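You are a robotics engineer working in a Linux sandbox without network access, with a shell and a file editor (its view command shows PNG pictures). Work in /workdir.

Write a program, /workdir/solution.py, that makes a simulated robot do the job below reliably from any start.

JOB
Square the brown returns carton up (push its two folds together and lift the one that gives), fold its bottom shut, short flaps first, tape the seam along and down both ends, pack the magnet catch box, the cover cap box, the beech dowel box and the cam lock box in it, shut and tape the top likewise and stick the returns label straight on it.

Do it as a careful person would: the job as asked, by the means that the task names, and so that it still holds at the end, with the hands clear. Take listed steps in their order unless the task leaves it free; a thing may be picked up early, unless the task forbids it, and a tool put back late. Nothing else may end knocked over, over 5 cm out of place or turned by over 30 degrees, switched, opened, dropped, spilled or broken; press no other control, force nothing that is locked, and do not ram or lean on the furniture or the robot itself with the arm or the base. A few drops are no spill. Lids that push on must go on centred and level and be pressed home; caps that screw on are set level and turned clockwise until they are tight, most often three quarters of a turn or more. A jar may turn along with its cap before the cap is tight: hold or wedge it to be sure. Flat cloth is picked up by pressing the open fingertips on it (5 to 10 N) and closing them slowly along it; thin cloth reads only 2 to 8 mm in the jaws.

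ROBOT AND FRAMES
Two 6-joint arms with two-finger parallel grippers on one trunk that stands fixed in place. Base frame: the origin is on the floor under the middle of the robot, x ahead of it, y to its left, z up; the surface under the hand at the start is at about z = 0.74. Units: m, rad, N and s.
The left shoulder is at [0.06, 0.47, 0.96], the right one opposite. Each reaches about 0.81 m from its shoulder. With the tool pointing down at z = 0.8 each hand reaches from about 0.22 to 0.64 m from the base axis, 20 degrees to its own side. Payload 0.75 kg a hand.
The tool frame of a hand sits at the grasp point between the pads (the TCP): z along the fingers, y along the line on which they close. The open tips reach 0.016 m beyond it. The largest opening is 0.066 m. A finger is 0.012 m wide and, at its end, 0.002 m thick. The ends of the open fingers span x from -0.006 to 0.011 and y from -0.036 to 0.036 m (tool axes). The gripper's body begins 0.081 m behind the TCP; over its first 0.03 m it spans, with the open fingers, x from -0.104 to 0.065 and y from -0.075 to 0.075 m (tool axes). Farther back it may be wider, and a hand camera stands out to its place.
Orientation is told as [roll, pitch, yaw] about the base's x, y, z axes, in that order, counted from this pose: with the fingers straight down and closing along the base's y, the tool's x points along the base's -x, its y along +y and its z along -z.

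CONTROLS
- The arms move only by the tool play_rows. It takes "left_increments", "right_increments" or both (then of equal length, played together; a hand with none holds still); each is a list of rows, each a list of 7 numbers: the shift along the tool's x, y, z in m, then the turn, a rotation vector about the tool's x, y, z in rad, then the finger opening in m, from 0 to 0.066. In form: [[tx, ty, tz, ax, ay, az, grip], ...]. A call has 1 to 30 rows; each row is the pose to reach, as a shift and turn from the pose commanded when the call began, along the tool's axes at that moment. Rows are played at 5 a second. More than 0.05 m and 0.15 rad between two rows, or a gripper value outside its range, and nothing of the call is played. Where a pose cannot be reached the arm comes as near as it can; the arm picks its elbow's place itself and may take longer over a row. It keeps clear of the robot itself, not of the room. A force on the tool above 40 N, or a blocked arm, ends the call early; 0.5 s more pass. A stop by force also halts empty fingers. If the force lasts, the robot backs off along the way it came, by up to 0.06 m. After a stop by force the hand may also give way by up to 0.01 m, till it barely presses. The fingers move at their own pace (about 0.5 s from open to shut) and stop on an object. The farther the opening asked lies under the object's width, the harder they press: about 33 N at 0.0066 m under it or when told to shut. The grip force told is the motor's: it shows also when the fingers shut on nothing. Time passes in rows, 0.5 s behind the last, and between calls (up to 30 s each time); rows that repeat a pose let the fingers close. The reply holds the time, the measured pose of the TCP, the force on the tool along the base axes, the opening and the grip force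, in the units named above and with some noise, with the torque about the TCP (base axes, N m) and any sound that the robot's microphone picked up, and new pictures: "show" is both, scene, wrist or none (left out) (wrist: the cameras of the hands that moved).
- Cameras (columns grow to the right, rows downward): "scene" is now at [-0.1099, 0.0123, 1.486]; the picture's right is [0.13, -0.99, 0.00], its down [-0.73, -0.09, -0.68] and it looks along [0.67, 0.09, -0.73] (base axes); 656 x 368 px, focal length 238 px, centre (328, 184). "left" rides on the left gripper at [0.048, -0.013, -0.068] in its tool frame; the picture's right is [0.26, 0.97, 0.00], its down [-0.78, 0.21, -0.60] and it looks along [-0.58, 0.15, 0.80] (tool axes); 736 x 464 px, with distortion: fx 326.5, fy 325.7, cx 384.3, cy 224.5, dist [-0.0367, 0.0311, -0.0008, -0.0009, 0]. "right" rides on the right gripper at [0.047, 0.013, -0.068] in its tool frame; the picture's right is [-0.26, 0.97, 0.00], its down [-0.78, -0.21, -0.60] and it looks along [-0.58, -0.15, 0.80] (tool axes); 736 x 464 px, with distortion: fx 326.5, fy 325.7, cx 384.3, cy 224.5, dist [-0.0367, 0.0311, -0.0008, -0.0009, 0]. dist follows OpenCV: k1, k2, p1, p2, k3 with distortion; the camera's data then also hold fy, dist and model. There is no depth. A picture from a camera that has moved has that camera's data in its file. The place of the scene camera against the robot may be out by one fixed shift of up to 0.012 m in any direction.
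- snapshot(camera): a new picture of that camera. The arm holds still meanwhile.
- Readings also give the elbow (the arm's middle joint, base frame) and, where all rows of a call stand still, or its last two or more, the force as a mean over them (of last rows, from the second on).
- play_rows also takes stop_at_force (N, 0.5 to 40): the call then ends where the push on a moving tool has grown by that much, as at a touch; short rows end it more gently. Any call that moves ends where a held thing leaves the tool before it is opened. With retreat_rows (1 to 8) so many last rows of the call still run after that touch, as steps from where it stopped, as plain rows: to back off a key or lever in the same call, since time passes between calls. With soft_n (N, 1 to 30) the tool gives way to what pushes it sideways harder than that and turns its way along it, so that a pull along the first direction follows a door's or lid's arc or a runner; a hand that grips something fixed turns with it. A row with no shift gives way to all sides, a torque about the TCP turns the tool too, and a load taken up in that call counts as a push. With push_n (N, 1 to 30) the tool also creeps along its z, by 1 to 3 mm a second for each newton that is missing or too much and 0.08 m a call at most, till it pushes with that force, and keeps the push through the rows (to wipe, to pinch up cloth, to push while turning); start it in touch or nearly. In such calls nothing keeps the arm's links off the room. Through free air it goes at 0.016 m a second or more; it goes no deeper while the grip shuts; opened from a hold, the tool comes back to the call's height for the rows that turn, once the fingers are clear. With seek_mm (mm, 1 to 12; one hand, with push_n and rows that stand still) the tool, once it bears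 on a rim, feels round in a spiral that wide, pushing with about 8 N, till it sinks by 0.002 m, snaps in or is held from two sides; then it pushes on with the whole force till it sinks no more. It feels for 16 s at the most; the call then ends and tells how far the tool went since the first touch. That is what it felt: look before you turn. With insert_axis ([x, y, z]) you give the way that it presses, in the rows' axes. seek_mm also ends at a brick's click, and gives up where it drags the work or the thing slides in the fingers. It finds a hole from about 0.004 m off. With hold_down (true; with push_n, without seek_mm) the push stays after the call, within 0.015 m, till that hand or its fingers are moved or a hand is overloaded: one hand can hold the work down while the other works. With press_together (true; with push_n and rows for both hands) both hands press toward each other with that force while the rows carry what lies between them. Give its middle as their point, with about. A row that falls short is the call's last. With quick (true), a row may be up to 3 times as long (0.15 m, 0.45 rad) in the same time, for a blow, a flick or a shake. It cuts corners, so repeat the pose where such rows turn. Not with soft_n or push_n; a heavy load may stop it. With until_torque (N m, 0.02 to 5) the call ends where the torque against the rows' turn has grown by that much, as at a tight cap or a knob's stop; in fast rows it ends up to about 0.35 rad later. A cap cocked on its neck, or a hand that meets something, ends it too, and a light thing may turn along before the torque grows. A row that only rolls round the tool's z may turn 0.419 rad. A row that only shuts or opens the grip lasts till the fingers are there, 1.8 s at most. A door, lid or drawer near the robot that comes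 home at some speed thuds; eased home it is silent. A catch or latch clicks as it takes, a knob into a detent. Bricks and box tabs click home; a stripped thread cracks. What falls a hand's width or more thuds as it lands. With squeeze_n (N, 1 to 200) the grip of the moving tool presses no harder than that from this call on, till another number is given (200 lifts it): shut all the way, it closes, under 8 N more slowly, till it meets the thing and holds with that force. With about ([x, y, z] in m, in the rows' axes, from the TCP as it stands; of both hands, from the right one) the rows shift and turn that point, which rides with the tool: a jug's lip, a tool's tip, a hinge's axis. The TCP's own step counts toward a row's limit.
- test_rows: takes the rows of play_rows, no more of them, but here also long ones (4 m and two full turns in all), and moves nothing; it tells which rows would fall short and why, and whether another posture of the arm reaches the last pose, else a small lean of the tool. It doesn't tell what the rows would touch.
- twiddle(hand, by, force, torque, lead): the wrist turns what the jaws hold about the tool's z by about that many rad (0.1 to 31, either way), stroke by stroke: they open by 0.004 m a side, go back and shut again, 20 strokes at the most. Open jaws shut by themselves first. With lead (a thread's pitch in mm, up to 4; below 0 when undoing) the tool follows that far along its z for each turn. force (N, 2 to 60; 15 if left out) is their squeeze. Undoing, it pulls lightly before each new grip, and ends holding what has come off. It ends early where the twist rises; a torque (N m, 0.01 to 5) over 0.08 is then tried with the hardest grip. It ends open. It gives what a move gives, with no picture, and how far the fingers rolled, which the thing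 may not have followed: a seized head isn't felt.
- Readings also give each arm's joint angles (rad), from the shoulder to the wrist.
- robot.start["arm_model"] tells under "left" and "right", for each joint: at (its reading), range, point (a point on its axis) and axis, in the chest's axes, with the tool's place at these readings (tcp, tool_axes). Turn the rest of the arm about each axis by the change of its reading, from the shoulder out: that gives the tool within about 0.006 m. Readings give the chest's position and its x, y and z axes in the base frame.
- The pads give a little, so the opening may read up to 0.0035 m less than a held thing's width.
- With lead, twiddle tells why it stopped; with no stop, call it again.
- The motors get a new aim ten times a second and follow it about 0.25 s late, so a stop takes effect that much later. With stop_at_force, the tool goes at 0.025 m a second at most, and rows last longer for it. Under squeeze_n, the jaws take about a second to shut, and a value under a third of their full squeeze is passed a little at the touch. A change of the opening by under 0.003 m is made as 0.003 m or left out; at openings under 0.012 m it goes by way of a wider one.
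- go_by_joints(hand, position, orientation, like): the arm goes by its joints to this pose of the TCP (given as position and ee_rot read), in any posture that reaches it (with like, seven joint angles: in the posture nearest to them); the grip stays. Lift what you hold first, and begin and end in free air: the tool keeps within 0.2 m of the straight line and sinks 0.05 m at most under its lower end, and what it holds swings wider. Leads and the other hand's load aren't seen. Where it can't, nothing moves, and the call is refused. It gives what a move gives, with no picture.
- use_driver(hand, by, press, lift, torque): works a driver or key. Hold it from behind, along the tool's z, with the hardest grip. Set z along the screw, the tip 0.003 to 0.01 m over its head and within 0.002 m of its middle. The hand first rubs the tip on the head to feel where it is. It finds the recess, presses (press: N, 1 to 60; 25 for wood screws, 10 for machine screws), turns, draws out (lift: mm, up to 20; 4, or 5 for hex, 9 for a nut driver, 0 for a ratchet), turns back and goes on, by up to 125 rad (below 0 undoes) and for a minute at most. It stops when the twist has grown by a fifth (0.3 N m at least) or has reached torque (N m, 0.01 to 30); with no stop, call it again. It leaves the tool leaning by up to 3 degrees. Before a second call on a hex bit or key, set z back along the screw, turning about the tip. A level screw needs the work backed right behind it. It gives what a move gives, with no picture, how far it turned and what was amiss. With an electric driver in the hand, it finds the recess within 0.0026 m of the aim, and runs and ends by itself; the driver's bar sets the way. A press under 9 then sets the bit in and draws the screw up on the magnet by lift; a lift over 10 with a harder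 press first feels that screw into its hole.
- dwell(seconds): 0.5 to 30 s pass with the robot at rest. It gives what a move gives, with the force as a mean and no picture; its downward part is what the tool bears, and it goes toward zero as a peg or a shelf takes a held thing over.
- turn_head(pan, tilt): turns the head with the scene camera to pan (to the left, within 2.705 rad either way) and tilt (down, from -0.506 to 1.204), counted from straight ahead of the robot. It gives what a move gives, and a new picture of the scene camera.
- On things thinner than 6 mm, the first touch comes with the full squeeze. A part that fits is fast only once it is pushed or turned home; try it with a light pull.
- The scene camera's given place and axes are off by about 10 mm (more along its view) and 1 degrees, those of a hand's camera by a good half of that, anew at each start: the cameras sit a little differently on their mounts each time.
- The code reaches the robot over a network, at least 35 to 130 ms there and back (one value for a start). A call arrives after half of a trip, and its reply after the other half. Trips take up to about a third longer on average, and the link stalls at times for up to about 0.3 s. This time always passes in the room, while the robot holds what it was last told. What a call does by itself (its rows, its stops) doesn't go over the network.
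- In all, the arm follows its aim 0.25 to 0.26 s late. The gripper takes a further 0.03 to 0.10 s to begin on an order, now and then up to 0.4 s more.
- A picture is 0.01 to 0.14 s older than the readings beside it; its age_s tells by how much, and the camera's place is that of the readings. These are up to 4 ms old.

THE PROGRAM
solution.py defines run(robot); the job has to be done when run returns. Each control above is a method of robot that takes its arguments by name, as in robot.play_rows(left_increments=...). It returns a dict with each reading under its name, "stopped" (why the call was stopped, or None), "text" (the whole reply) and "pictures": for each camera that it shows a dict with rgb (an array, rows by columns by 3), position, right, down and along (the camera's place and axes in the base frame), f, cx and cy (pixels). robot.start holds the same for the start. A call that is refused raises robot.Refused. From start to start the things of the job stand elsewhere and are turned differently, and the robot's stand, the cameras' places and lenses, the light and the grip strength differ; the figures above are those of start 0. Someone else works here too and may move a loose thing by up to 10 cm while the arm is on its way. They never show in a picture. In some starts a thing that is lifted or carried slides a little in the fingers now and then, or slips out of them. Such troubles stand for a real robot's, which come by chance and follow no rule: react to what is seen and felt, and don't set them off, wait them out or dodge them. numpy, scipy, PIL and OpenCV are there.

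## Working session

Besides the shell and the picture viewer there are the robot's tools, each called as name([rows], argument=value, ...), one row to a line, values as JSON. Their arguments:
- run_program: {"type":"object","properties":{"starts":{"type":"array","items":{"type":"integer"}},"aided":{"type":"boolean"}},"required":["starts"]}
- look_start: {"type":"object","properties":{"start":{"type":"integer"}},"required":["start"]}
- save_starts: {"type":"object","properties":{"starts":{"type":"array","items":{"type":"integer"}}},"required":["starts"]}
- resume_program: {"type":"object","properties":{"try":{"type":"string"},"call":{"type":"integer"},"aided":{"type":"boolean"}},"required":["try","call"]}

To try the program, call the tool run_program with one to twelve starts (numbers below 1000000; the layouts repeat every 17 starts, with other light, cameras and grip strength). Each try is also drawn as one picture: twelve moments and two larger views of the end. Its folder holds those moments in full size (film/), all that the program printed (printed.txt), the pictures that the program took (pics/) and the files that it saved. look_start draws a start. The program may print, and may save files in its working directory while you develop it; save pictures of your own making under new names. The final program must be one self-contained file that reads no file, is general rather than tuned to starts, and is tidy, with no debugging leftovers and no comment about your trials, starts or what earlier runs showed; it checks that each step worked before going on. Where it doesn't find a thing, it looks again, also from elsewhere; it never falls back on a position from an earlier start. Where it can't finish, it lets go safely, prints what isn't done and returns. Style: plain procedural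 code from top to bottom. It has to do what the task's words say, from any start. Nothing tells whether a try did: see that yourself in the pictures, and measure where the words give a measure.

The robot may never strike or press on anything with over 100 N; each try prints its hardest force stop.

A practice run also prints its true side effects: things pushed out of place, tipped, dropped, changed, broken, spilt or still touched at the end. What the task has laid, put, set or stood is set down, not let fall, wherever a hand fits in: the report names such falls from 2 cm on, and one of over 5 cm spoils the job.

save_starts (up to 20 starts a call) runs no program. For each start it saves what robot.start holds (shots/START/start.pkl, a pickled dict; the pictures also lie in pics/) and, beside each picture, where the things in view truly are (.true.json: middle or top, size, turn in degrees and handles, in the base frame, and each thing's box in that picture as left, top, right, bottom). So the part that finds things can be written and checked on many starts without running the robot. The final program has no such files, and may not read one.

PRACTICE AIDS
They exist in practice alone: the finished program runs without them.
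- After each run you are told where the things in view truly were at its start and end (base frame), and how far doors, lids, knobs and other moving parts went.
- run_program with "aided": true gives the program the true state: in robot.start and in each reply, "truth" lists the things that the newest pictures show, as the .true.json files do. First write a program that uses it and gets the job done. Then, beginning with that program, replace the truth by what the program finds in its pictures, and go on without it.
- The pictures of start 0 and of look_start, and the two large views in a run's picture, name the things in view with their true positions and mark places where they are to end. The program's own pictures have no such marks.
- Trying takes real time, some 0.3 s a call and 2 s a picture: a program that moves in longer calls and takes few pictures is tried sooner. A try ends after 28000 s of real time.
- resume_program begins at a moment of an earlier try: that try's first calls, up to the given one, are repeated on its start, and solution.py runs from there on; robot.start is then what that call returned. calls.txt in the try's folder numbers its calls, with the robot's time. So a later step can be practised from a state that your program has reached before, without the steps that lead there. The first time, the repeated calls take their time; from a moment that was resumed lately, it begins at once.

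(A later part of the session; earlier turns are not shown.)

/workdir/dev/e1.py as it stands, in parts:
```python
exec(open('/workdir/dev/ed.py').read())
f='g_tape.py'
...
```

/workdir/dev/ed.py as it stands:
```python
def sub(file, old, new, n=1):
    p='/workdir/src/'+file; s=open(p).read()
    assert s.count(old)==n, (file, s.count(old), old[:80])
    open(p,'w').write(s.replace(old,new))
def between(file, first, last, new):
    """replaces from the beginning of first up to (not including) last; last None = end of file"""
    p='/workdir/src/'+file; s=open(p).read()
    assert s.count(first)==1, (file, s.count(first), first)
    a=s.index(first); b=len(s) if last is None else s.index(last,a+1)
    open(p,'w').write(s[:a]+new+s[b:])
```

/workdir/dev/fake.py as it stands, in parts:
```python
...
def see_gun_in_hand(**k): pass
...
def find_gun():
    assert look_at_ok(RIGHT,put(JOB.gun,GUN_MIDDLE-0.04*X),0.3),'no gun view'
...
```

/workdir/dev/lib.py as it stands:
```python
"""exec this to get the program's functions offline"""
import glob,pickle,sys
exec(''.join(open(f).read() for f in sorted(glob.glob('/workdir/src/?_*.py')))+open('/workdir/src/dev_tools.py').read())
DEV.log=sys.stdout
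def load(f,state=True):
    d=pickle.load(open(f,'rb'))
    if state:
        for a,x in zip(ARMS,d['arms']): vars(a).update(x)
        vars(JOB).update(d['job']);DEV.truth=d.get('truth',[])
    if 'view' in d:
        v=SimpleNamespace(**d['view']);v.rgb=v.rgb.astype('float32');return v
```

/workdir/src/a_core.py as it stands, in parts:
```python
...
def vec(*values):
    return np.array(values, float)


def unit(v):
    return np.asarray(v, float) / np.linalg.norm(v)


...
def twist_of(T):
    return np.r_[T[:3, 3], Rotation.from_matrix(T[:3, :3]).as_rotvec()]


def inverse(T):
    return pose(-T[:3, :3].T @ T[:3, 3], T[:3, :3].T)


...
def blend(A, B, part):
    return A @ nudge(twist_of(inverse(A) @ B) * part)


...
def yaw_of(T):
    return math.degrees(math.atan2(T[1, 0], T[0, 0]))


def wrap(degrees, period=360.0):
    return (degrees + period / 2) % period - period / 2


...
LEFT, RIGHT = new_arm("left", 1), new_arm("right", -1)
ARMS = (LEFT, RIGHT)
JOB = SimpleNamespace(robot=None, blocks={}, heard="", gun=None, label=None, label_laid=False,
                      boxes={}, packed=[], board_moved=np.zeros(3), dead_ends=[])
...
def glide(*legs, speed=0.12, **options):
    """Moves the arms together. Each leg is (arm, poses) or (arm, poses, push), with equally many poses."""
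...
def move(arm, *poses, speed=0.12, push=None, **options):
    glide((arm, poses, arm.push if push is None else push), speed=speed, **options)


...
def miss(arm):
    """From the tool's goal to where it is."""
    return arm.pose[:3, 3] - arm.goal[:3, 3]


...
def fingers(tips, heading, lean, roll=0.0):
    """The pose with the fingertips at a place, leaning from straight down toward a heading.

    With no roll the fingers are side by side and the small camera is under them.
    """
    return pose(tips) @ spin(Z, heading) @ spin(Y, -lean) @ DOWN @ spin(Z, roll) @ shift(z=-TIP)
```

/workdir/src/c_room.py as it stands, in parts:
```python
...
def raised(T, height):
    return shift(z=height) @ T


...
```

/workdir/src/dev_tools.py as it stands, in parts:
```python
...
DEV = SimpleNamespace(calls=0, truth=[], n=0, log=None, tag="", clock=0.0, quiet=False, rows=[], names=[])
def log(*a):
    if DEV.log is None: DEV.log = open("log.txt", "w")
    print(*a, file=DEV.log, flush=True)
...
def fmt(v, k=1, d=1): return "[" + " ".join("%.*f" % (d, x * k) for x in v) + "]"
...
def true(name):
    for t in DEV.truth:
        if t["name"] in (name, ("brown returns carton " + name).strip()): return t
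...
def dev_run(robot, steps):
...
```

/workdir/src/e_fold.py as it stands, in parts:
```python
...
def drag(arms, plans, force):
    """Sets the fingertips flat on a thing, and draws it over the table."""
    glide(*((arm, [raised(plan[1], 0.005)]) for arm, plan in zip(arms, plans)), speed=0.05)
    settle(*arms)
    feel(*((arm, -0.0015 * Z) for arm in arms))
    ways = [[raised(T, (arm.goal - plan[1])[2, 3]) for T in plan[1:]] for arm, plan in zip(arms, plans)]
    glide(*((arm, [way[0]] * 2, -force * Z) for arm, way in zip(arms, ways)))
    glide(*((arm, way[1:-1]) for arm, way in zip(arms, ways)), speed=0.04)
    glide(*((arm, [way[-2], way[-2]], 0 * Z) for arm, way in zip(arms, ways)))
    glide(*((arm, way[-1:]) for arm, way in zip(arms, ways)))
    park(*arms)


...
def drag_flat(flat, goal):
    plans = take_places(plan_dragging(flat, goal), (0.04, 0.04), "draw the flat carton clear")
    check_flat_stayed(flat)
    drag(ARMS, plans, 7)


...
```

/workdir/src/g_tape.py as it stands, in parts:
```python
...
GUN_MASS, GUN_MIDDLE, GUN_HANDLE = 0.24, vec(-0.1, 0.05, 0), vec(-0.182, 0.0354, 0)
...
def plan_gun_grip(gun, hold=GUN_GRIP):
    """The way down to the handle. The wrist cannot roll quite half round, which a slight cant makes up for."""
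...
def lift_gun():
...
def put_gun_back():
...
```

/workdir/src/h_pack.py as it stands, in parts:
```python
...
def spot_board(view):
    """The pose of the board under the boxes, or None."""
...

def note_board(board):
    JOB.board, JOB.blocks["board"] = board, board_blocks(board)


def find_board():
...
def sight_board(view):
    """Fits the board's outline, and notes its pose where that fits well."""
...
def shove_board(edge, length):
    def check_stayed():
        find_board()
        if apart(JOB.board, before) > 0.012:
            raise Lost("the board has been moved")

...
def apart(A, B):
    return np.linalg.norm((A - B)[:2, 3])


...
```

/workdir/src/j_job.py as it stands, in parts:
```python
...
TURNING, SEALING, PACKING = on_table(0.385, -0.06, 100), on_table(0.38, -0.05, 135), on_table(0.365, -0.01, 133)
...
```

```bash
cd /workdir && for s in 121 123 124 120 125; do echo "#### $s"; grep -A22 "places draw" runs/088_start$s/log.txt | head -24 | grep -v " r p\[" | cut -c1-135; done
```

```text
#### 121
   places draw the flat carton clear 0.86
    75 l p[0.421 0.056 0.801] e[0.6 0.2 0.6] r[-0.0 -0.2 0.1] f[-8 9 1] w40.1 q[0.9 0.8 1.2 -0.0 1.1 -0.2]
  v032s_square_up t=164 K[0.432 -0.079 0.746] x[-0.03 1.00 -0.00] z[1.00 0.03 -0.00] phi=2.0 
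   sight 139 0.12
    flat [0.432 -0.003] 2.4 misfit 0.5 ERR [2.6 0.7]
    78 l p[0.420 0.056 0.757] e[-1.1 -0.3 1.8] r[-0.1 -0.2 -0.0] f[1 -1 3] w40.1 q[0.9 0.9 1.2 -0.0 1.0 -0.2]
    79 l p[0.420 0.055 0.755] e[-0.3 -0.6 0.4] r[-0.2 -0.1 -0.1] f[-8 9 1] w40.1 q[0.9 0.9 1.2 -0.0 1.0 -0.2]
    80 l p[0.422 0.055 0.754] e[1.0 -1.2 0.6] r[-0.2 -0.1 -0.1] f[-7 8 1] w40.1 q[0.9 0.9 1.2 -0.0 1.0 -0.2]
    81 l p[0.421 0.055 0.753] e[0.8 -0.9 1.0] r[-0.1 -0.0 -0.1] f[-6 6 2] w40.1 q[0.9 0.9 1.2 -0.0 1.0 -0.2]
    82 l p[0.422 0.055 0.752] e[1.2 -1.4 2.0] r[-0.2 -0.1 -0.1] f[-4 4 2] w40.1 q[0.9 0.9 1.2 -0.0 1.0 -0.2]
    83 l p[0.422 0.055 0.751] e[1.1 -1.3 2.4] r[-0.1 -0.1 -0.1] f[-4 4 4] w40.1 q[0.9 0.9 1.2 -0.0 1.0 -0.2]
    84 l p[0.422 0.055 0.751] e[1.0 -1.4 3.9] r[-0.2 -0.0 -0.1] f[-6 7 6] w40.1 q[0.9 0.9 1.2 -0.0 1.0 -0.2]
    85 l p[0.421 0.056 0.751] e[0.7 -0.5 -0.6] r[-0.2 0.2 0.1] f[8 -9 0] w39.8 q[0.9 0.9 1.2 -0.0 1.0 -0.2]
    86 l p[0.422 0.054 0.750] e[1.9 17.0 -1.2] r[2.1 1.5 -0.8] f[5 -5 6] w40.1 q[0.9 0.9 1.1 -0.0 1.1 -0.2]
--
#### 123
   places draw the flat carton clear 0.51
    77 l p[0.382 0.016 0.801] e[-0.3 0.1 1.0] r[0.1 0.0 0.1] f[-6 9 2] w40.0 q[1.0 0.8 1.1 -0.0 1.1 -0.1]
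  v033s_square_up t=167 K[0.454 -0.122 0.746] x[0.01 1.00 -0.00] z[1.00 -0.01 -0.00] phi=2.0 
   sight 121 0.14
    flat [0.452 -0.044] -0.1 misfit 0.8 ERR [-2.7 3.2]
    80 l p[0.382 0.017 0.756] e[-0.7 0.5 1.3] r[0.0 -0.2 0.1] f[1 -1 2] w40.0 q[1.0 0.9 1.1 -0.0 1.0 -0.1]
    82 l p[0.382 0.017 0.755] e[-0.8 0.6 1.2] r[-0.0 -0.2 0.1] f[1 -2 3] w40.0 q[1.0 0.9 1.1 -0.0 1.0 -0.1]
    83 l p[0.382 0.016 0.754] e[-0.7 0.4 2.1] r[-0.1 -0.2 0.1] f[1 -1 3] w40.0 q[1.0 0.9 1.1 -0.0 1.0 -0.1]
    84 l p[0.381 0.017 0.751] e[-1.1 1.1 0.9] r[0.1 -0.1 0.1] f[-2 2 3] w40.0 q[1.0 0.9 1.1 -0.0 1.0 -0.1]
    85 l p[0.381 0.017 0.751] e[-1.1 1.1 2.4] r[0.1 -0.1 0.1] f[-2 4 7] w40.0 q[1.0 0.9 1.1 -0.0 1.0 -0.1]
    86 l p[0.382 0.017 0.752] e[-0.5 0.7 4.5] r[0.0 -0.3 0.0] f[-3 6 8] w40.0 q[1.0 0.9 1.1 -0.0 1.0 -0.1]
    87 l p[0.380 0.019 0.751] e[-2.6 2.6 -1.2] r[0.4 0.2 0.1] f[5 -7 2] w40.0 q[1.0 0.9 1.1 -0.0 1.0 -0.1]
    88 l p[0.382 0.012 0.751] e[-7.9 27.6 -0.8] r[1.5 0.9 4.0] f[8 -11 2] w40.0 q[1.0 0.9 1.1 -0.0 1.1 -0.1]
    !! stopped in row 4 (left hand): the force on the tool passed its limit at 40 N (the readings are from after the stop); the command
--
#### 124
   places draw the flat carton clear 0.81
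    77 l p[0.329 0.039 0.800] e[-0.1 0.4 0.1] r[-0.1 -0.1 0.2] f[-5 8 2] w40.0 q[1.0 0.7 1.4 0.0 1.0 0.4]
  v033s_square_up t=156 K[0.399 -0.081 0.746] x[-0.46 0.89 -0.00] z[0.89 0.46 -0.00] phi=2.0 
   sight 134 0.1
    flat [0.365 -0.010] 27.2 misfit 1.1 ERR [0.4 4.7]
    80 l p[0.328 0.038 0.756] e[-0.6 -0.4 1.5] r[-0.1 -0.0 -0.0] f[1 -2 2] w40.0 q[1.0 0.7 1.4 0.0 0.9 0.4]
    82 l p[0.328 0.038 0.755] e[-0.8 -0.1 1.5] r[-0.1 -0.0 -0.1] f[1 -2 3] w40.0 q[1.0 0.7 1.4 0.0 0.9 0.4]
    83 l p[0.328 0.039 0.753] e[-1.0 0.2 1.5] r[-0.0 0.1 -0.1] f[-0 -1 3] w40.0 q[1.0 0.8 1.4 0.0 0.9 0.4]
    84 l p[0.328 0.038 0.751] e[-0.5 -0.2 0.8] r[-0.2 -0.1 0.0] f[2 -1 2] w40.0 q[1.0 0.8 1.4 0.0 0.9 0.4]
    85 l p[0.328 0.038 0.751] e[-0.3 -0.5 2.4] r[-0.3 -0.2 0.0] f[1 -2 6] w40.0 q[1.0 0.8 1.4 0.0 0.9 0.4]
    86 l p[0.329 0.037 0.751] e[-0.1 -0.9 3.9] r[-0.4 -0.2 0.0] f[0 -0 10] w39.6 q[1.0 0.8 1.4 0.0 0.9 0.4]
    88 l p[0.328 0.039 0.751] e[-1.0 0.7 0.4] r[0.1 0.0 0.3] f[4 -6 1] w40.3 q[1.0 0.8 1.4 0.0 0.9 0.4]
    89 l p[0.332 0.017 0.751] e[5.5 31.1 0.1] r[2.0 0.4 3.6] f[4 -5 7] w39.6 q[1.0 0.8 1.3 0.0 1.0 0.3]
--
#### 120
   places draw the flat carton clear 0.93
    77 l p[0.444 0.107 0.800] e[1.1 2.3 0.2] r[0.1 -0.0 0.3] f[-6 6 2] w40.1 q[0.8 0.7 1.3 -0.0 1.1 -0.2]
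  v033s_square_up t=175 K[0.469 -0.021 0.746] x[-0.14 0.99 -0.00] z[0.99 0.14 0.00] phi=2.0 
   sight 149 0.11
    flat [0.459 0.046] 7.6 misfit 1.6 ERR [0.6 -7.5]
    80 l p[0.443 0.105 0.755] e[0.2 0.5 -0.1] r[-0.0 -0.2 0.0] f[2 -1 3] w40.1 q[0.8 0.8 1.3 -0.0 1.0 -0.2]
    81 l p[0.443 0.105 0.754] e[-0.0 0.7 0.4] r[-0.1 -0.3 0.0] f[1 -1 3] w40.1 q[0.8 0.8 1.3 -0.0 1.0 -0.2]
    82 l p[0.441 0.105 0.752] e[-1.3 0.4 -0.2] r[0.1 -0.1 -0.1] f[-0 2 3] w40.1 q[0.8 0.8 1.3 -0.0 1.0 -0.2]
    83 l p[0.441 0.105 0.751] e[-1.4 0.5 0.8] r[0.0 -0.2 -0.1] f[1 -0 4] w40.1 q[0.8 0.8 1.3 -0.0 1.0 -0.2]
    84 l p[0.441 0.105 0.750] e[-1.4 0.5 1.3] r[0.0 -0.2 -0.1] f[-1 1 8] w39.8 q[0.8 0.8 1.3 -0.0 1.0 -0.2]
    85 l p[0.441 0.104 0.750] e[-1.1 0.2 2.8] r[-0.0 -0.2 -0.1] f[1 2 10] w40.1 q[0.8 0.8 1.3 -0.0 0.9 -0.2]
    87 l p[0.440 0.104 0.751] e[-2.5 0.3 0.4] r[0.0 0.2 -0.3] f[3 -2 2] w39.8 q[0.8 0.8 1.3 -0.0 1.0 -0.2]
    88 l p[0.407 0.107 0.751] e[1.8 0.7 0.4] r[-0.1 -0.1 0.7] f[10 -7 4] w39.8 q[0.8 0.7 1.5 -0.0 0.9 -0.2]
--
#### 125
   places draw the flat carton clear 0.93
    79 l p[0.367 0.010 0.801] e[1.0 0.9 1.2] r[0.1 -0.1 0.1] f[-6 9 3] w40.0 q[1.0 0.8 1.1 -0.1 1.1 0.5]
  v033s_square_up t=184 K[0.441 -0.105 0.746] x[-0.47 0.88 0.00] z[0.88 0.47 -0.00] phi=2.0 
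   sight 138 0.13
    flat [0.403 -0.039] 28.3 misfit 1.1 ERR [-2.5 -0.1]
    82 l p[0.366 0.010 0.755] e[0.6 1.6 0.4] r[0.0 -0.2 -0.0] f[1 0 3] w40.0 q[1.0 0.9 1.1 -0.1 1.0 0.5]
    83 l p[0.366 0.011 0.753] e[0.6 1.8 -0.2] r[0.1 -0.2 0.0] f[-1 1 3] w40.0 q[1.0 0.9 1.1 -0.1 1.0 0.5]
    84 l p[0.365 0.010 0.753] e[-0.4 1.4 0.7] r[0.1 -0.2 -0.1] f[-3 4 4] w39.8 q[1.0 0.9 1.1 -0.1 1.0 0.5]
    85 l p[0.365 0.011 0.752] e[-0.6 1.7 1.1] r[0.2 -0.1 -0.1] f[-3 5 6] w39.8 q[1.0 0.9 1.1 -0.1 1.0 0.5]
    86 l p[0.365 0.010 0.752] e[-0.4 1.4 2.6] r[0.1 -0.2 -0.1] f[-2 4 9] w39.6 q[1.0 0.9 1.1 -0.1 1.0 0.5]
    88 l p[0.365 0.011 0.752] e[-1.0 2.0 -0.1] r[0.3 0.0 0.0] f[5 -6 2] w40.0 q[1.0 0.9 1.1 -0.1 1.0 0.5]
    89 l p[0.358 0.015 0.751] e[0.8 1.8 -0.4] r[-0.0 0.0 0.8] f[8 -12 4] w40.0 q[1.0 0.9 1.2 -0.1 1.0 0.3]
    90 l p[0.355 0.013 0.752] e[-1.3 0.5 0.1] r[-0.1 0.1 -0.0] f[5 -8 -4] w40.0 q[1.0 0.9 1.2 -0.1 1.0 0.3]
```

```bash
cd /workdir && cat > dev/q2.py <<'E'
exec(open('/workdir/dev/lib.py').read())
import io
DEV.log=io.StringIO()
fs=sorted(glob.glob('/workdir/runs/088_start*/v0[23]*s_look_round.pkl'))[::3]+sorted(glob.glob('/workdir/runs/088_start12[78]/v03*s_make_room.pkl'))[:6]+sorted(glob.glob('/workdir/runs/088_start1*/v*s_put_board_back.pkl'))
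for f in fs:
    v=load(f);t=true('returns board')
    b=spot_board(v)
    if b is None or t is None: print(f[-40:],'none');continue
    note_board(b);sight_board(v)
    print(f[-38:-4],fmt(b[:2,3]-t['centre'][:2],1000,0),round(wrap(yaw_of(b)-t['yaw'],90)),'->',fmt(JOB.board[:2,3]-t['centre'][:2],1000,0),round(wrap(yaw_of(JOB.board)-t['yaw'],90)),DEV.log.getvalue().split('\n')[-2][13:19])
E
python3 dev/q2.py
```

```text
runs/088_start120/v024s_look_round [9 -13] -1 -> [8 -14] -1  0.71 
runs/088_start121/v024s_look_round [2 3] -1 -> [-2 0] 0  0.78 
runs/088_start123/v024s_look_round [-5 5] 1 -> [-11 2] 1  0.77 
runs/088_start124/v024s_look_round [-9 10] 1 -> [-5 12] 0  0.74 
r/runs/088_start125/v024s_look_round.pkl none
runs/088_start127/v023s_look_round [17 -2] -1 -> [12 1] 0  0.77 
runs/088_start128/v024s_look_round [6 2] 0 -> [2 -1] 0  0.65 
runs/088_start131/v024s_look_round [-10 5] -1 -> [-13 5] 0  0.74 
runs/088_start132/v024s_look_round [7 6] 0 -> [-1 2] 0  0.84 
r/runs/088_start133/v024s_look_round.pkl none
runs/088_start134/v024s_look_round [-2 5] 4 -> [-2 5] 4  0.58 
runs/088_start135/v024s_look_round [-8 8] 0 -> [-4 7] 0  0.76 
/runs/088_start127/v031s_make_room [17 -2] -1 -> [12 1] 0  0.77 
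/runs/088_start127/v032s_make_room [1 14] -1 -> [2 12] 0  0.68 
/runs/088_start127/v033s_make_room [17 -2] -1 -> [12 1] 0  0.76 
/runs/088_start127/v034s_make_room [1 14] -1 -> [2 12] 0  0.67 
/runs/088_start127/v035s_make_room [17 -2] -1 -> [12 1] 0  0.76 
/runs/088_start127/v036s_make_room [1 14] -1 -> [2 12] 0  0.67 
/088_start131/v169s_put_board_back [-3 10] 1 -> [-13 4] 0  0.98 
/088_start131/v170s_put_board_back [-3 10] 1 -> [-13 4] 0  1.00 
/088_start131/v171s_put_board_back [-4 10] 1 -> [-13 3] 1  0.94 
/088_start133/v227s_put_board_back [7 6] 3 -> [-0 3] 0  1.00 
/088_start133/v228s_put_board_back [7 6] 3 -> [-0 3] 0  1.00 
ns/088_start133/v229s_put_board_back.pkl none
```

```bash
cd /workdir && cat dev/sl dev/tp; awk '/^== tape_shut2/{p=1} p' runs/088_start135/log.txt | grep -v "^    [0-9]* [lr] p\|^  v[0-9]\|^    gun\|route" | cut -c1-130 | head -70
```

```text
#!/bin/bash
# dev/sl RUN START STEP [n]: the step's log without pose lines
awk -v N=$3 '/^== /{on=($2==N)} on' runs/$1_start$2/log.txt | grep -v "^    [0-9]* [lr] p" | grep -v "^  v[0-9]" | cut -c1-${5:-130} | head -${4:-30}
#!/bin/bash
# dev/tp RUN START N [lines]: taping log of the N-th tape_shut
n=tape_shut; [ $3 = 2 ] && n=tape_shut2
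awk -v N=$n '/^== /{on=($2==N)} on' runs/$1_start$2/log.txt | grep -E "^  R|  cut|TROUBLE|in hand|taping|!!" | sed 's/!! None//; s/heard: //' | head -${4:-14} | cut -c1-90
== tape_shut2 call 652 t=1233 real 1755
   ready tape the carton 0.46
    carton r0 (0.378 -0.036 131.7) skew -2.6 flaps [49 50 86 90] share 0.91 ERR [4.6 4.4] -0.1 skew -2.0
    carton r0 (0.378 -0.037 132.2) skew -2.4 flaps [90 90 90 90] share 0.91 ERR [4.6 3.4] 0.3 skew -2.0
   in hand 0.64 1 [4 -0 2 -0 147 -5] w21.6
   taping 0.24 turned 8
   in hand 0.64 1 [4 -0 2 -0 146 -5] w21.6
   in hand 0.62 1 [3 -0 1 -0 110 -5] w21.6
   taping 0.33 turned 6
   in hand 0.30 24 [7 -0 1 17 919 -17] w21.6
   taping 0.33 turned 6
  R [-127 -41] o [-3 0] off [1 0 -1] p0.0 a0.0 w21.6 T0.00 0
  R [-121 -41] o [-3 0] off [12 3 1] p-0.2 a-0.0 w21.6 T0.01 0
  R [-121 -35] o [-3 0] off [14 3 -1] p-0.5 a-0.7 w21.6 T0.08 0
  R [-127 -41] o [4 0] off [4 0 2] p0.0 a-1.3 w21.6 T-0.04 0
  R [-121 -41] o [4 0] off [11 -0 7] p0.7 a-1.4 w21.6 T0.07 0
  R [-121 -35] o [4 0] off [11 4 -3] p-1.5 a-1.3 w21.6 T-0.03 0
  R [-130 -41] o [11 0] off [1 -1 3] p0.0 a-2.2 w21.6 T-0.03 0
  R [-121 -41] o [11 0] off [13 -1 9] p1.0 a-2.1 w21.6 T0.08 0
  R [-121 -35] o [11 0] off [11 3 -3] p-1.8 a-1.8 w21.6 T0.02 0
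  R [-137 -41] o [18 0] off [1 -2 6] p0.0 a-2.5 w21.6 T0.01 0
  R [-137 -41] o [18 0] off [-0 -1 0] p1.8 a-1.9 w21.6 T-0.05 0
  R [-121 -41] o [18 0] off [12 -1 10] p1.8 a-1.7 w21.6 T0.10 0
  R [-121 -35] o [18 0] off [15 4 -1] p-1.2 a-1.5 w21.6 T-0.04 0
  R [-144 -41] o [25 0] off [0 -3 7] p0.0 a-2.6 w21.6 T0.01 0
  R [-144 -41] o [25 0] off [-1 -0 -2] p2.1 a-1.9 w21.6 T-0.03 0
  R [-121 -41] o [25 0] off [13 -1 9] p1.5 a-1.8 w21.6 T0.05 0
  R [-121 -35] o [25 0] off [11 3 -3] p-1.3 a-1.6 w21.6 T0.09 0
  R [-151 -41] o [32 0] off [-1 -2 5] p0.0 a-2.5 w21.6 T0.09 0
  R [-151 -41] o [32 0] off [-1 -1 -0] p1.4 a-2.0 w21.6 T0.02 0
  R [-121 -41] o [32 0] off [12 -0 9] p1.4 a-1.7 w21.6 T0.07 0
  R [-121 -35] o [32 0] off [12 3 -1] p-1.3 a-1.6 w21.6 T0.04 0
  R [-158 -41] o [39 0] off [-0 -1 4] p0.0 a-2.3 w21.6 T0.06 0
  R [-158 -41] o [39 0] off [-2 -1 1] p1.3 a-2.1 w21.6 T-0.03 0
  R [-121 -41] o [39 0] off [12 -0 10] p1.5 a-1.9 w21.6 T0.03 0
  R [-121 -35] o [39 0] off [12 4 -2] p-1.5 a-1.8 w21.6 T0.00 0
  R [-165 -41] o [46 0] off [-1 -2 6] p0.0 a-2.7 w21.6 T-0.00 0
  R [-165 -41] o [46 0] off [-3 -2 -0] p1.9 a-2.1 w21.6 T-0.05 0
  R [-121 -41] o [46 0] off [12 -1 12] p1.9 a-1.7 w21.6 T0.04 0
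  R [-121 -35] o [46 0] off [12 4 -1] p-1.6 a-1.4 w21.6 T-0.07 0
  R [-172 -41] o [53 0] off [1 -2 6] p0.0 a-2.4 w21.6 T0.03 0
  R [-172 -41] o [53 0] off [-2 -0 -1] p1.9 a-1.9 w21.6 T-0.03 0
  R [-121 -41] o [53 0] off [12 -1 11] p1.4 a-1.8 w21.6 T0.01 0
  R [-121 -35] o [53 0] off [11 5 -3] p-1.8 a-1.7 w21.6 T0.02 0
   TROUBLE the tape does not stick to the carton
   in hand 0.21 24 [5 -0 -2 5 924 2] w21.6
    carton r0 (0.378 -0.036 131.5) skew -2.6 flaps [51 50 85 90] share 0.93 ERR [5.1 4.8] -0.4 skew -1.9
   ready tape the carton 0.45
    carton r0 (0.378 -0.036 131.7) skew -2.6 flaps [51 50 85 90] share 0.92 ERR [4.4 4.4] -0.1 skew -1.9
    carton r0 (0.378 -0.037 132.1) skew -2.4 flaps [90 90 90 90] share 0.91 ERR [4.6 3.5] 0.3 skew -1.9
   in hand 0.62 1 [3 -0 1 -0 97 -5] w21.6
   taping 0.35 turned 6
   in hand 0.51 1 [3 -0 0 0 237 -7] w21.6
   taping 0.07 turned 14
   in hand 0.56 1 [3 -0 0 0 239 -6] w21.6
   in hand 0.64 1 [3 -0 1 -0 94 -4] w21.6
   taping 0.36 turned 5
   in hand 0.32 24 [6 -0 1 3 927 -3] w21.6
   taping -inf turned 53
   in hand 0.28 24 [6 -0 1 2 920 -3] w21.6
   in hand 0.63 1 [3 -0 1 -0 95 -5] w21.6
   taping 0.36 turned 5
   in hand 0.25 24 [6 -0 1 3 861 -1] w21.6
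   taping 0.36 turned 5
  R [-127 -41] o [-3 0] off [0 1 -1] p0.0 a0.0 w21.6 T-0.03 0
  R [-121 -41] o [-3 0] off [12 2 0] p-0.4 a-0.4 w21.6 T0.12 0
  R [-121 -35] o [-3 0] off [13 3 -0] p-0.6 a-0.9 w21.6 T0.09 0
  R [-127 -41] o [4 0] off [3 0 2] p0.0 a-1.6 w21.6 T0.03 0
  R [-121 -41] o [4 0] off [11 -0 7] p0.7 a-1.6 w21.6 T0.14 0
  R [-121 -35] o [4 0] off [13 3 -3] p-1.3 a-1.5 w21.6 T0.01 0
```

```bash
cd /workdir && for d in runs/088_start* runs/083_start*; do echo "$(basename $d | cut -c10-) $(grep -E "in hand|^== tape|^== tidy" $d/log.txt | awk '/^==/{printf " |"; next} {gsub(/[\[\]]/,""); printf " %s%s", $9, ($3<0.35?"?":"")}' | cut -c1-230)"; done; grep -h "finger_force\|grip" runs/088_start135/calls.txt | head -3
```

```text
120  | 19 23 | 6 | -2 -0 | -7
121 
123 
124  | 86 108 | 82 | 77 102 | 82
125  | 24 28 | 12 | 29 172 173 19 22 | 16
127 
128 
131  | 55 63 | 31 -3 -4 | 41 51 | 31
132  | -3 13 | -21 | 20 -0 | -6
133  | 96 270 270 275 276 125 126 219 220 79 205 203 213 204 166 171 148 146 135 136 267 267 183 183 88 280 292 344 354 251 251 59 110 | 89 | 115 690 694 170 666 668 218 475 476 334 350 84 202 | 211
134  | -9 65 | 49 | -11 127 129 -8 -12 | -27
135  | 103 475 475 499 40 101 | 75 | 147 146 110 919? 924? 97 237 239 94 927? 920? 95 861? 880? 129 878? 885? 169 166 97 97 173 177 98 97 114 114 164 143
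102  | 4 16 | 9 21 -5 4 1 13 17 25
103  | 17 24 | 325 2 7
104  | 60 68 48 55 67 71 40 47
105  | 77 128 92 139 91 124 60 91 46 72 110 661 56 77 | 80 145 90 873? 326 325 109 239 182
107  | 47 52 52 62 111 110 101 84
109  | 49 51 | 31 36 35 37
110 
112 
113  | -4 -1 | -21 -17 -13 1
115  | 27 872? 17 760 30 55 45 62 53 78 41 63
116  | -2 98 | 10 17
117  | 1 116
```

```bash
cd /workdir; ls dev/x*.py | tr '\n' ' '; cat dev/build.py
```

```text
dev/x1.py dev/x2.py dev/x3.py dev/x4.py dev/x5.py dev/x6.py dev/x7.py dev/x8.py """build.py exp.py [-r ck.pkl] [-f first] [-l last]: dev build;  build.py --final: the clean program"""
import argparse,glob,pickle,base64,zlib,re
a=argparse.ArgumentParser();a.add_argument('exp',nargs='?');a.add_argument('-r');a.add_argument('-f');a.add_argument('-l');a.add_argument('-c',type=int);a.add_argument('--final',action='store_true');a.add_argument('-o',default='/workdir/solution.py')
a=a.parse_args()
parts=[f for f in sorted(glob.glob('/workdir/src/?_*.py'))]
s=''.join(open(f).read() for f in parts)
if a.final:
    s=''.join(l for l in s.splitlines(True) if not l.rstrip().endswith('#D'))
    s=re.sub(r'\n{4,}','\n\n\n',s).rstrip()+'\n'
else:
    ck=''
    if a.r:
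        d=pickle.load(open(a.r,'rb'));d.pop('view',0);d.pop('pic',0);d.setdefault('calls',a.c);d.setdefault('name','');b=pickle.dumps(d);ck=base64.b64encode(zlib.compress(b)).decode();print('resume',a.r.split('/')[-2],'call',pickle.loads(b)['calls'])
    s+=open('/workdir/src/dev_tools.py').read()+'RESUME, FIRST, LAST = %r, %r, %r\n'%(ck,a.f,a.l)
    s+=open(a.exp).read() if a.exp else 'def run(robot): dev_run(robot, [s for s, _ in STEPS])\n'
compile(s,'solution.py','exec');open(a.o,'w').write(s)
```

```bash
cd /workdir && python3 - <<'E'
exec(open('/workdir/dev/ed.py').read())
sub('e_fold.py','''    glide(*((arm, way[1:-1]) for arm, way in zip(arms, ways)), speed=0.04)
''','''    pulls, aheads = [force] * len(arms), [unit((way[-2] - way[0])[:3, 3] + 1e-6 * X) for way in ways]
    for part in np.linspace(0, 1, 9)[1:]:
        glide(*((arm, [blend(way[0], way[-2], part)], pull * ahead - force * Z)
                for arm, way, pull, ahead in zip(arms, ways, pulls, aheads)), speed=0.04)
        pulls = [np.clip(pull - 600 * (miss(arm) @ ahead), 0, 2.5 * force) for arm, pull, ahead in zip(arms, pulls, aheads)]
''')
sub('e_fold.py','''    """Sets the fingertips flat on a thing, and draws it over the table."""''','''    """Sets the fingertips flat on a thing, and draws it over the table. Unless the pull is allowed for, they dig in."""''')
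sub('e_fold.py','drag(ARMS, plans, 7)','drag(ARMS, plans, 6)')
sub('h_pack.py','''            note_board(board)
            return view
''','''            note_board(board)
            sight_board(view)
            return view
''')
sub('h_pack.py','if apart(JOB.board, before) > 0.012:','if apart(JOB.board, before) > 0.024:')
E
cat > dev/x9.py <<'E'
def pivot_now(tag):
    see_gun_in_hand()
    log("PIV", tag, fmt(twist_of(inverse(GUN_GRIP) @ JOB.hold)[3:], 1000, 0))
def gun_trials():
    global GUN_GRIP
    JOB.stand, JOB.roll = SEALING, 0
    for x, depth, lean in ((0, -0.008, -3), (0, -0.013, -3), (0, -0.003, -3), (0, -0.018, -3), (0.005, -0.0105, -3), (0.008, -0.009, 8)):
        GUN_GRIP = fingers(GUN_HANDLE + vec(x, 0, depth), 0, lean, 180)
        plan_gun_grip.__defaults__ = (GUN_GRIP,)
        log("VARIANT", x, depth, lean)
        find_gun()
        lift_gun(); pivot_now("lift")
        for k in range(2):
            T = RIGHT.goal
            move(RIGHT, raised(T, 0.06), raised(T, 0.06), T, T, speed=0.12)
            pivot_now("shake")
        put_gun_back()
def run(robot): dev_run(robot, [calibrate, look_round, gun_trials])
E
python3 dev/build.py dev/x9.py; sed -n '/^def drag(/,/^def plan_dragging/p' src/e_fold.py
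```

```text
def drag(arms, plans, force):
    """Sets the fingertips flat on a thing, and draws it over the table. Unless the pull is allowed for, they dig in."""
    glide(*((arm, [raised(plan[1], 0.005)]) for arm, plan in zip(arms, plans)), speed=0.05)
    settle(*arms)
    feel(*((arm, -0.0015 * Z) for arm in arms))
    ways = [[raised(T, (arm.goal - plan[1])[2, 3]) for T in plan[1:]] for arm, plan in zip(arms, plans)]
    glide(*((arm, [way[0]] * 2, -force * Z) for arm, way in zip(arms, ways)))
    pulls, aheads = [force] * len(arms), [unit((way[-2] - way[0])[:3, 3] + 1e-6 * X) for way in ways]
    for part in np.linspace(0, 1, 9)[1:]:
        glide(*((arm, [blend(way[0], way[-2], part)], pull * ahead - force * Z)
                for arm, way, pull, ahead in zip(arms, ways, pulls, aheads)), speed=0.04)
        pulls = [np.clip(pull - 600 * (miss(arm) @ ahead), 0, 2.5 * force) for arm, pull, ahead in zip(arms, pulls, aheads)]
    glide(*((arm, [way[-2], way[-2]], 0 * Z) for arm, way in zip(arms, ways)))
    glide(*((arm, way[-1:]) for arm, way in zip(arms, ways)))
    park(*arms)


def plan_dragging(flat, goal):
```

run_program(starts=[135,133], aided=true)

```text
start 135: the program ran to its end; ended at 401 s after 230 calls; force stops 0; side effects: none; picture: runs/089_start135/film.png
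truly, at the start (base frame, m): brown returns carton middle [0.422, -0.034, 0.742], turned -89.0 degrees; magnet catch box middle [0.469, 0.326, 0.767], turned -174.0 degrees; brown returns carton inside top [0.377, -0.035, 0.818], turned -89.0 degrees; cover cap box middle [0.365, 0.315, 0.767], turned -174.0 degrees; beech dowel box middle [0.479, 0.23, 0.767], turned -174.0 degrees; cam lock box middle [0.375, 0.219, 0.767], turned -174.0 degrees; returns label middle [0.56, -0.361, 0.815], turned -80.0 degrees; brown returns carton front bottom flap middle [0.333, -0.036, 0.742], turned to 0.0 degrees (shut 90.0, open 0.0); brown returns carton left bottom flap middle [0.336, -0.006, 0.748], turned to 0.0 degrees (shut 90.0, open 0.0); brown returns carton back bottom flap middle [0.336, -0.186, 0.751], turned to 0.0 degrees (shut 90.0, open 0.0); brown returns carton left wall middle [0.421, -0.004, 0.748], turned to 2.0 degrees (shut 90.0, open 0.0); brown returns carton back wall middle [0.424, -0.184, 0.751], turned to 178.0 degrees (shut 90.0, open 0.0); brown returns carton left top flap middle [0.506, -0.002, 0.748], turned to 0.0 degrees (shut 90.0, open 0.0); brown returns carton front top flap middle [0.51, -0.033, 0.742], turned to 0.0 degrees (shut 90.0, open 0.0); brown returns carton back top flap middle [0.513, -0.182, 0.751], turned to 0.0 degrees (shut 90.0, open 0.0); returns board middle [0.422, 0.272, 0.744], turned -174.0 degrees
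truly, at the end (base frame, m): brown returns carton middle [0.422, -0.034, 0.742], turned -89.0 degrees; magnet catch box middle [0.469, 0.326, 0.767], turned -174.0 degrees; brown returns carton inside top [0.377, -0.035, 0.818], turned -89.0 degrees; cover cap box middle [0.365, 0.315, 0.767], turned -174.0 degrees; beech dowel box middle [0.479, 0.23, 0.767], turned -174.0 degrees; cam lock box middle [0.375, 0.219, 0.767], turned -174.0 degrees; returns label middle [0.56, -0.361, 0.815], turned -80.0 degrees; red tape gun middle [0.445, -0.548, 0.769], turned -13.0 degrees; returns board middle [0.422, 0.272, 0.744], turned -174.0 degrees; brown returns carton right bottom flap middle [0.34, -0.216, 0.744], turned to -0.0 degrees (shut 90.0, open 0.0); brown returns carton back bottom flap middle [0.336, -0.186, 0.751], turned to 0.0 degrees (shut 90.0, open 0.0); brown returns carton right wall middle [0.425, -0.214, 0.744], turned to 2.0 degrees (shut 90.0, open 0.0); brown returns carton back wall middle [0.424, -0.184, 0.751], turned to 178.0 degrees (shut 90.0, open 0.0); label feeder middle [0.585, -0.357, 0.777], turned -80.0 degrees
truly, parts that move: brown returns carton front bottom flap turns from 90 (shut) to 0 (open) degrees: 0 at the start, 0 to 0 on the way, 0 at the end; brown returns carton left bottom flap turns from 90 (shut) to 0 (open) degrees: 0 at the start, 0 to 0 on the way, 0 at the end; brown returns carton back bottom flap turns from 90 (shut) to 0 (open) degrees: 0 at the start, 0 to 0 on the way, 0 at the end; brown returns carton left wall turns from 90 (shut) to 0 (open) degrees: 2 at the start, 2 to 2 on the way, 2 at the end; brown returns carton back wall turns from 90 (shut) to 0 (open) degrees: 178 at the start, 178 to 178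 on the way, 178 at the end; brown returns carton left top flap turns from 90 (shut) to 0 (open) degrees: 0 at the start, 0 to 0 on the way, 0 at the end; brown returns carton front top flap turns from 90 (shut) to 0 (open) degrees: 0 at the start, 0 to 0 on the way, 0 at the end; brown returns carton back top flap turns from 90 (shut) to 0 (open) degrees: 0 at the start, 0 to 0 on the way, 0 at the end

start 133: the program ran to its end; ended at 412 s after 232 calls; force stops 0; side effects: none; picture: runs/089_start133/film.png
truly, at the start (base frame, m): brown returns carton middle [0.439, -0.075, 0.742], turned -109.0 degrees; magnet catch box middle [0.431, 0.14, 0.767], turned -4.0 degrees; brown returns carton inside top [0.397, -0.06, 0.818], turned -109.0 degrees; cover cap box middle [0.535, 0.132, 0.767], turned -4.0 degrees; beech dowel box middle [0.439, 0.236, 0.767], turned -4.0 degrees; cam lock box middle [0.543, 0.228, 0.767], turned -4.0 degrees; returns label middle [0.558, -0.411, 0.815], turned -84.0 degrees; returns board middle [0.487, 0.184, 0.744], turned -4.0 degrees; brown returns carton left bottom flap middle [0.369, -0.018, 0.748], turned to 0.0 degrees (shut 90.0, open 0.0); brown returns carton back bottom flap middle [0.306, -0.186, 0.751], turned to 0.0 degrees (shut 90.0, open 0.0); brown returns carton front bottom flap middle [0.356, -0.045, 0.742], turned to 0.0 degrees (shut 90.0, open 0.0); brown returns carton left wall middle [0.45, -0.046, 0.748], turned to 2.0 degrees (shut 90.0, open 0.0); brown returns carton back wall middle [0.39, -0.216, 0.751], turned to 178.0 degrees (shut 90.0, open 0.0); brown returns carton left top flap middle [0.53, -0.074, 0.748], turned to 0.0 degrees (shut 90.0, open 0.0);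 brown returns carton back top flap middle [0.473, -0.246, 0.751], turned to 0.0 degrees (shut 90.0, open 0.0); brown returns carton front top flap middle [0.523, -0.104, 0.742], turned to 0.0 degrees (shut 90.0, open 0.0)
truly, at the end (base frame, m): brown returns carton middle [0.439, -0.075, 0.742], turned -109.0 degrees; magnet catch box middle [0.431, 0.14, 0.767], turned -4.0 degrees; brown returns carton inside top [0.397, -0.06, 0.818], turned -109.0 degrees; cover cap box middle [0.535, 0.132, 0.767], turned -4.0 degrees; beech dowel box middle [0.439, 0.236, 0.767], turned -4.0 degrees; cam lock box middle [0.543, 0.228, 0.767], turned -4.0 degrees; returns label middle [0.558, -0.411, 0.815], turned -84.0 degrees; brown returns carton right wall middle [0.379, -0.244, 0.744], turned to 2.0 degrees (shut 90.0, open 0.0); brown returns carton back bottom flap middle [0.306, -0.186, 0.751], turned to 0.0 degrees (shut 90.0, open 0.0); brown returns carton back wall middle [0.39, -0.216, 0.751], turned to 178.0 degrees (shut 90.0, open 0.0); brown returns carton right top flap middle [0.46, -0.273, 0.744], turned to -0.0 degrees (shut 90.0, open 0.0); red tape gun middle [0.449, -0.615, 0.769], turned -6.0 degrees; brown returns carton back top flap middle [0.473, -0.246, 0.751], turned to 0.0 degrees (shut 90.0, open 0.0); label feeder middle [0.584, -0.409, 0.777], turned -84.0 degrees
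truly, parts that move: brown returns carton left bottom flap turns from 90 (shut) to 0 (open) degrees: 0 at the start, 0 to 0 on the way, 0 at the end; brown returns carton back bottom flap turns from 90 (shut) to 0 (open) degrees: 0 at the start, 0 to 0 on the way, 0 at the end; brown returns carton front bottom flap turns from 90 (shut) to 0 (open) degrees: 0 at the start, 0 to 0 on the way, 0 at the end; brown returns carton left wall turns from 90 (shut) to 0 (open) degrees: 2 at the start, 2 to 2 on the way, 2 at the end; brown returns carton back wall turns from 90 (shut) to 0 (open) degrees: 178 at the start, 178 to 178 on the way, 178 at the end; brown returns carton left top flap turns from 90 (shut) to 0 (open) degrees: 0 at the start, 0 to 0 on the way, 0 at the end; brown returns carton back top flap turns from 90 (shut) to 0 (open) degrees: 0 at the start, 0 to 0 on the way, 0 at the end; brown returns carton front top flap turns from 90 (shut) to 0 (open) degrees: 0 at the start, 0 to 0 on the way, 0 at the end
```

```bash
cd /workdir && for s in 135 133; do grep -E "VARIANT|in hand|TROUBLE|FAILED" runs/089_start$s/log.txt | awk '/VARIANT/{printf "\n%s %s %s:", $2,$3,$4; next} /in hand/{gsub(/[\[\]]/,""); printf " %s(%s,%s)", $9,$7,$11; next} {print}' | cut -c1-200; done
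```

```text
0 -0.008 -3: 91(0,w21.6) 91(0,w21.6) 134(0,w21.6) 376(-0,w21.6) 378(-0,w21.6)
0 -0.013 -3: 251(1,w21.6) 251(1,w21.6) 262(1,w21.6) 286(1,w21.6) 285(1,w21.6)
0 -0.003 -3: 85(1,w21.6) 85(1,w21.6) 127(1,w21.6) 380(0,w21.6) 379(0,w21.6)
0 -0.018 -3: 340(0,w22.0) 342(0,w22.0) 372(-0,w21.6) 371(-0,w22.0) 367(-0,w22.0)
0.005 -0.0105 -3: 62(2,w21.6) 62(2,w21.6) 69(2,w21.6) 91(1,w21.6) 91(1,w21.6)
0.008 -0.009 8: 56(0,w21.6) 21(2,w21.6) 56(0,w21.6) 30(2,w21.6) 30(2,w21.6)

0 -0.008 -3: 153(1,w21.6) 155(1,w21.6) 363(1,w21.6) 410(1,w21.6) 409(1,w21.6)
0 -0.013 -3: 359(0,w21.9) 366(0,w21.9) 397(-0,w21.9) 394(-1,w21.9) 392(-1,w21.9)
0 -0.003 -3: 73(-1,w21.6) 73(-1,w21.6) 105(-1,w21.6) 398(0,w21.6) 397(0,w21.6)
0 -0.018 -3: 351(-0,w21.9) 355(-0,w21.9) 386(-1,w21.9) 382(-2,w21.9) 382(-2,w21.9)
0.005 -0.0105 -3: 43(-0,w21.6) 43(-0,w21.6) 60(-0,w21.6) 115(0,w21.6) 115(0,w21.6)
0.008 -0.009 8: 38(-0,w21.6) 39(-0,w21.6) 40(-0,w21.6) 51(-0,w21.6) 52(-0,w21.6)
```

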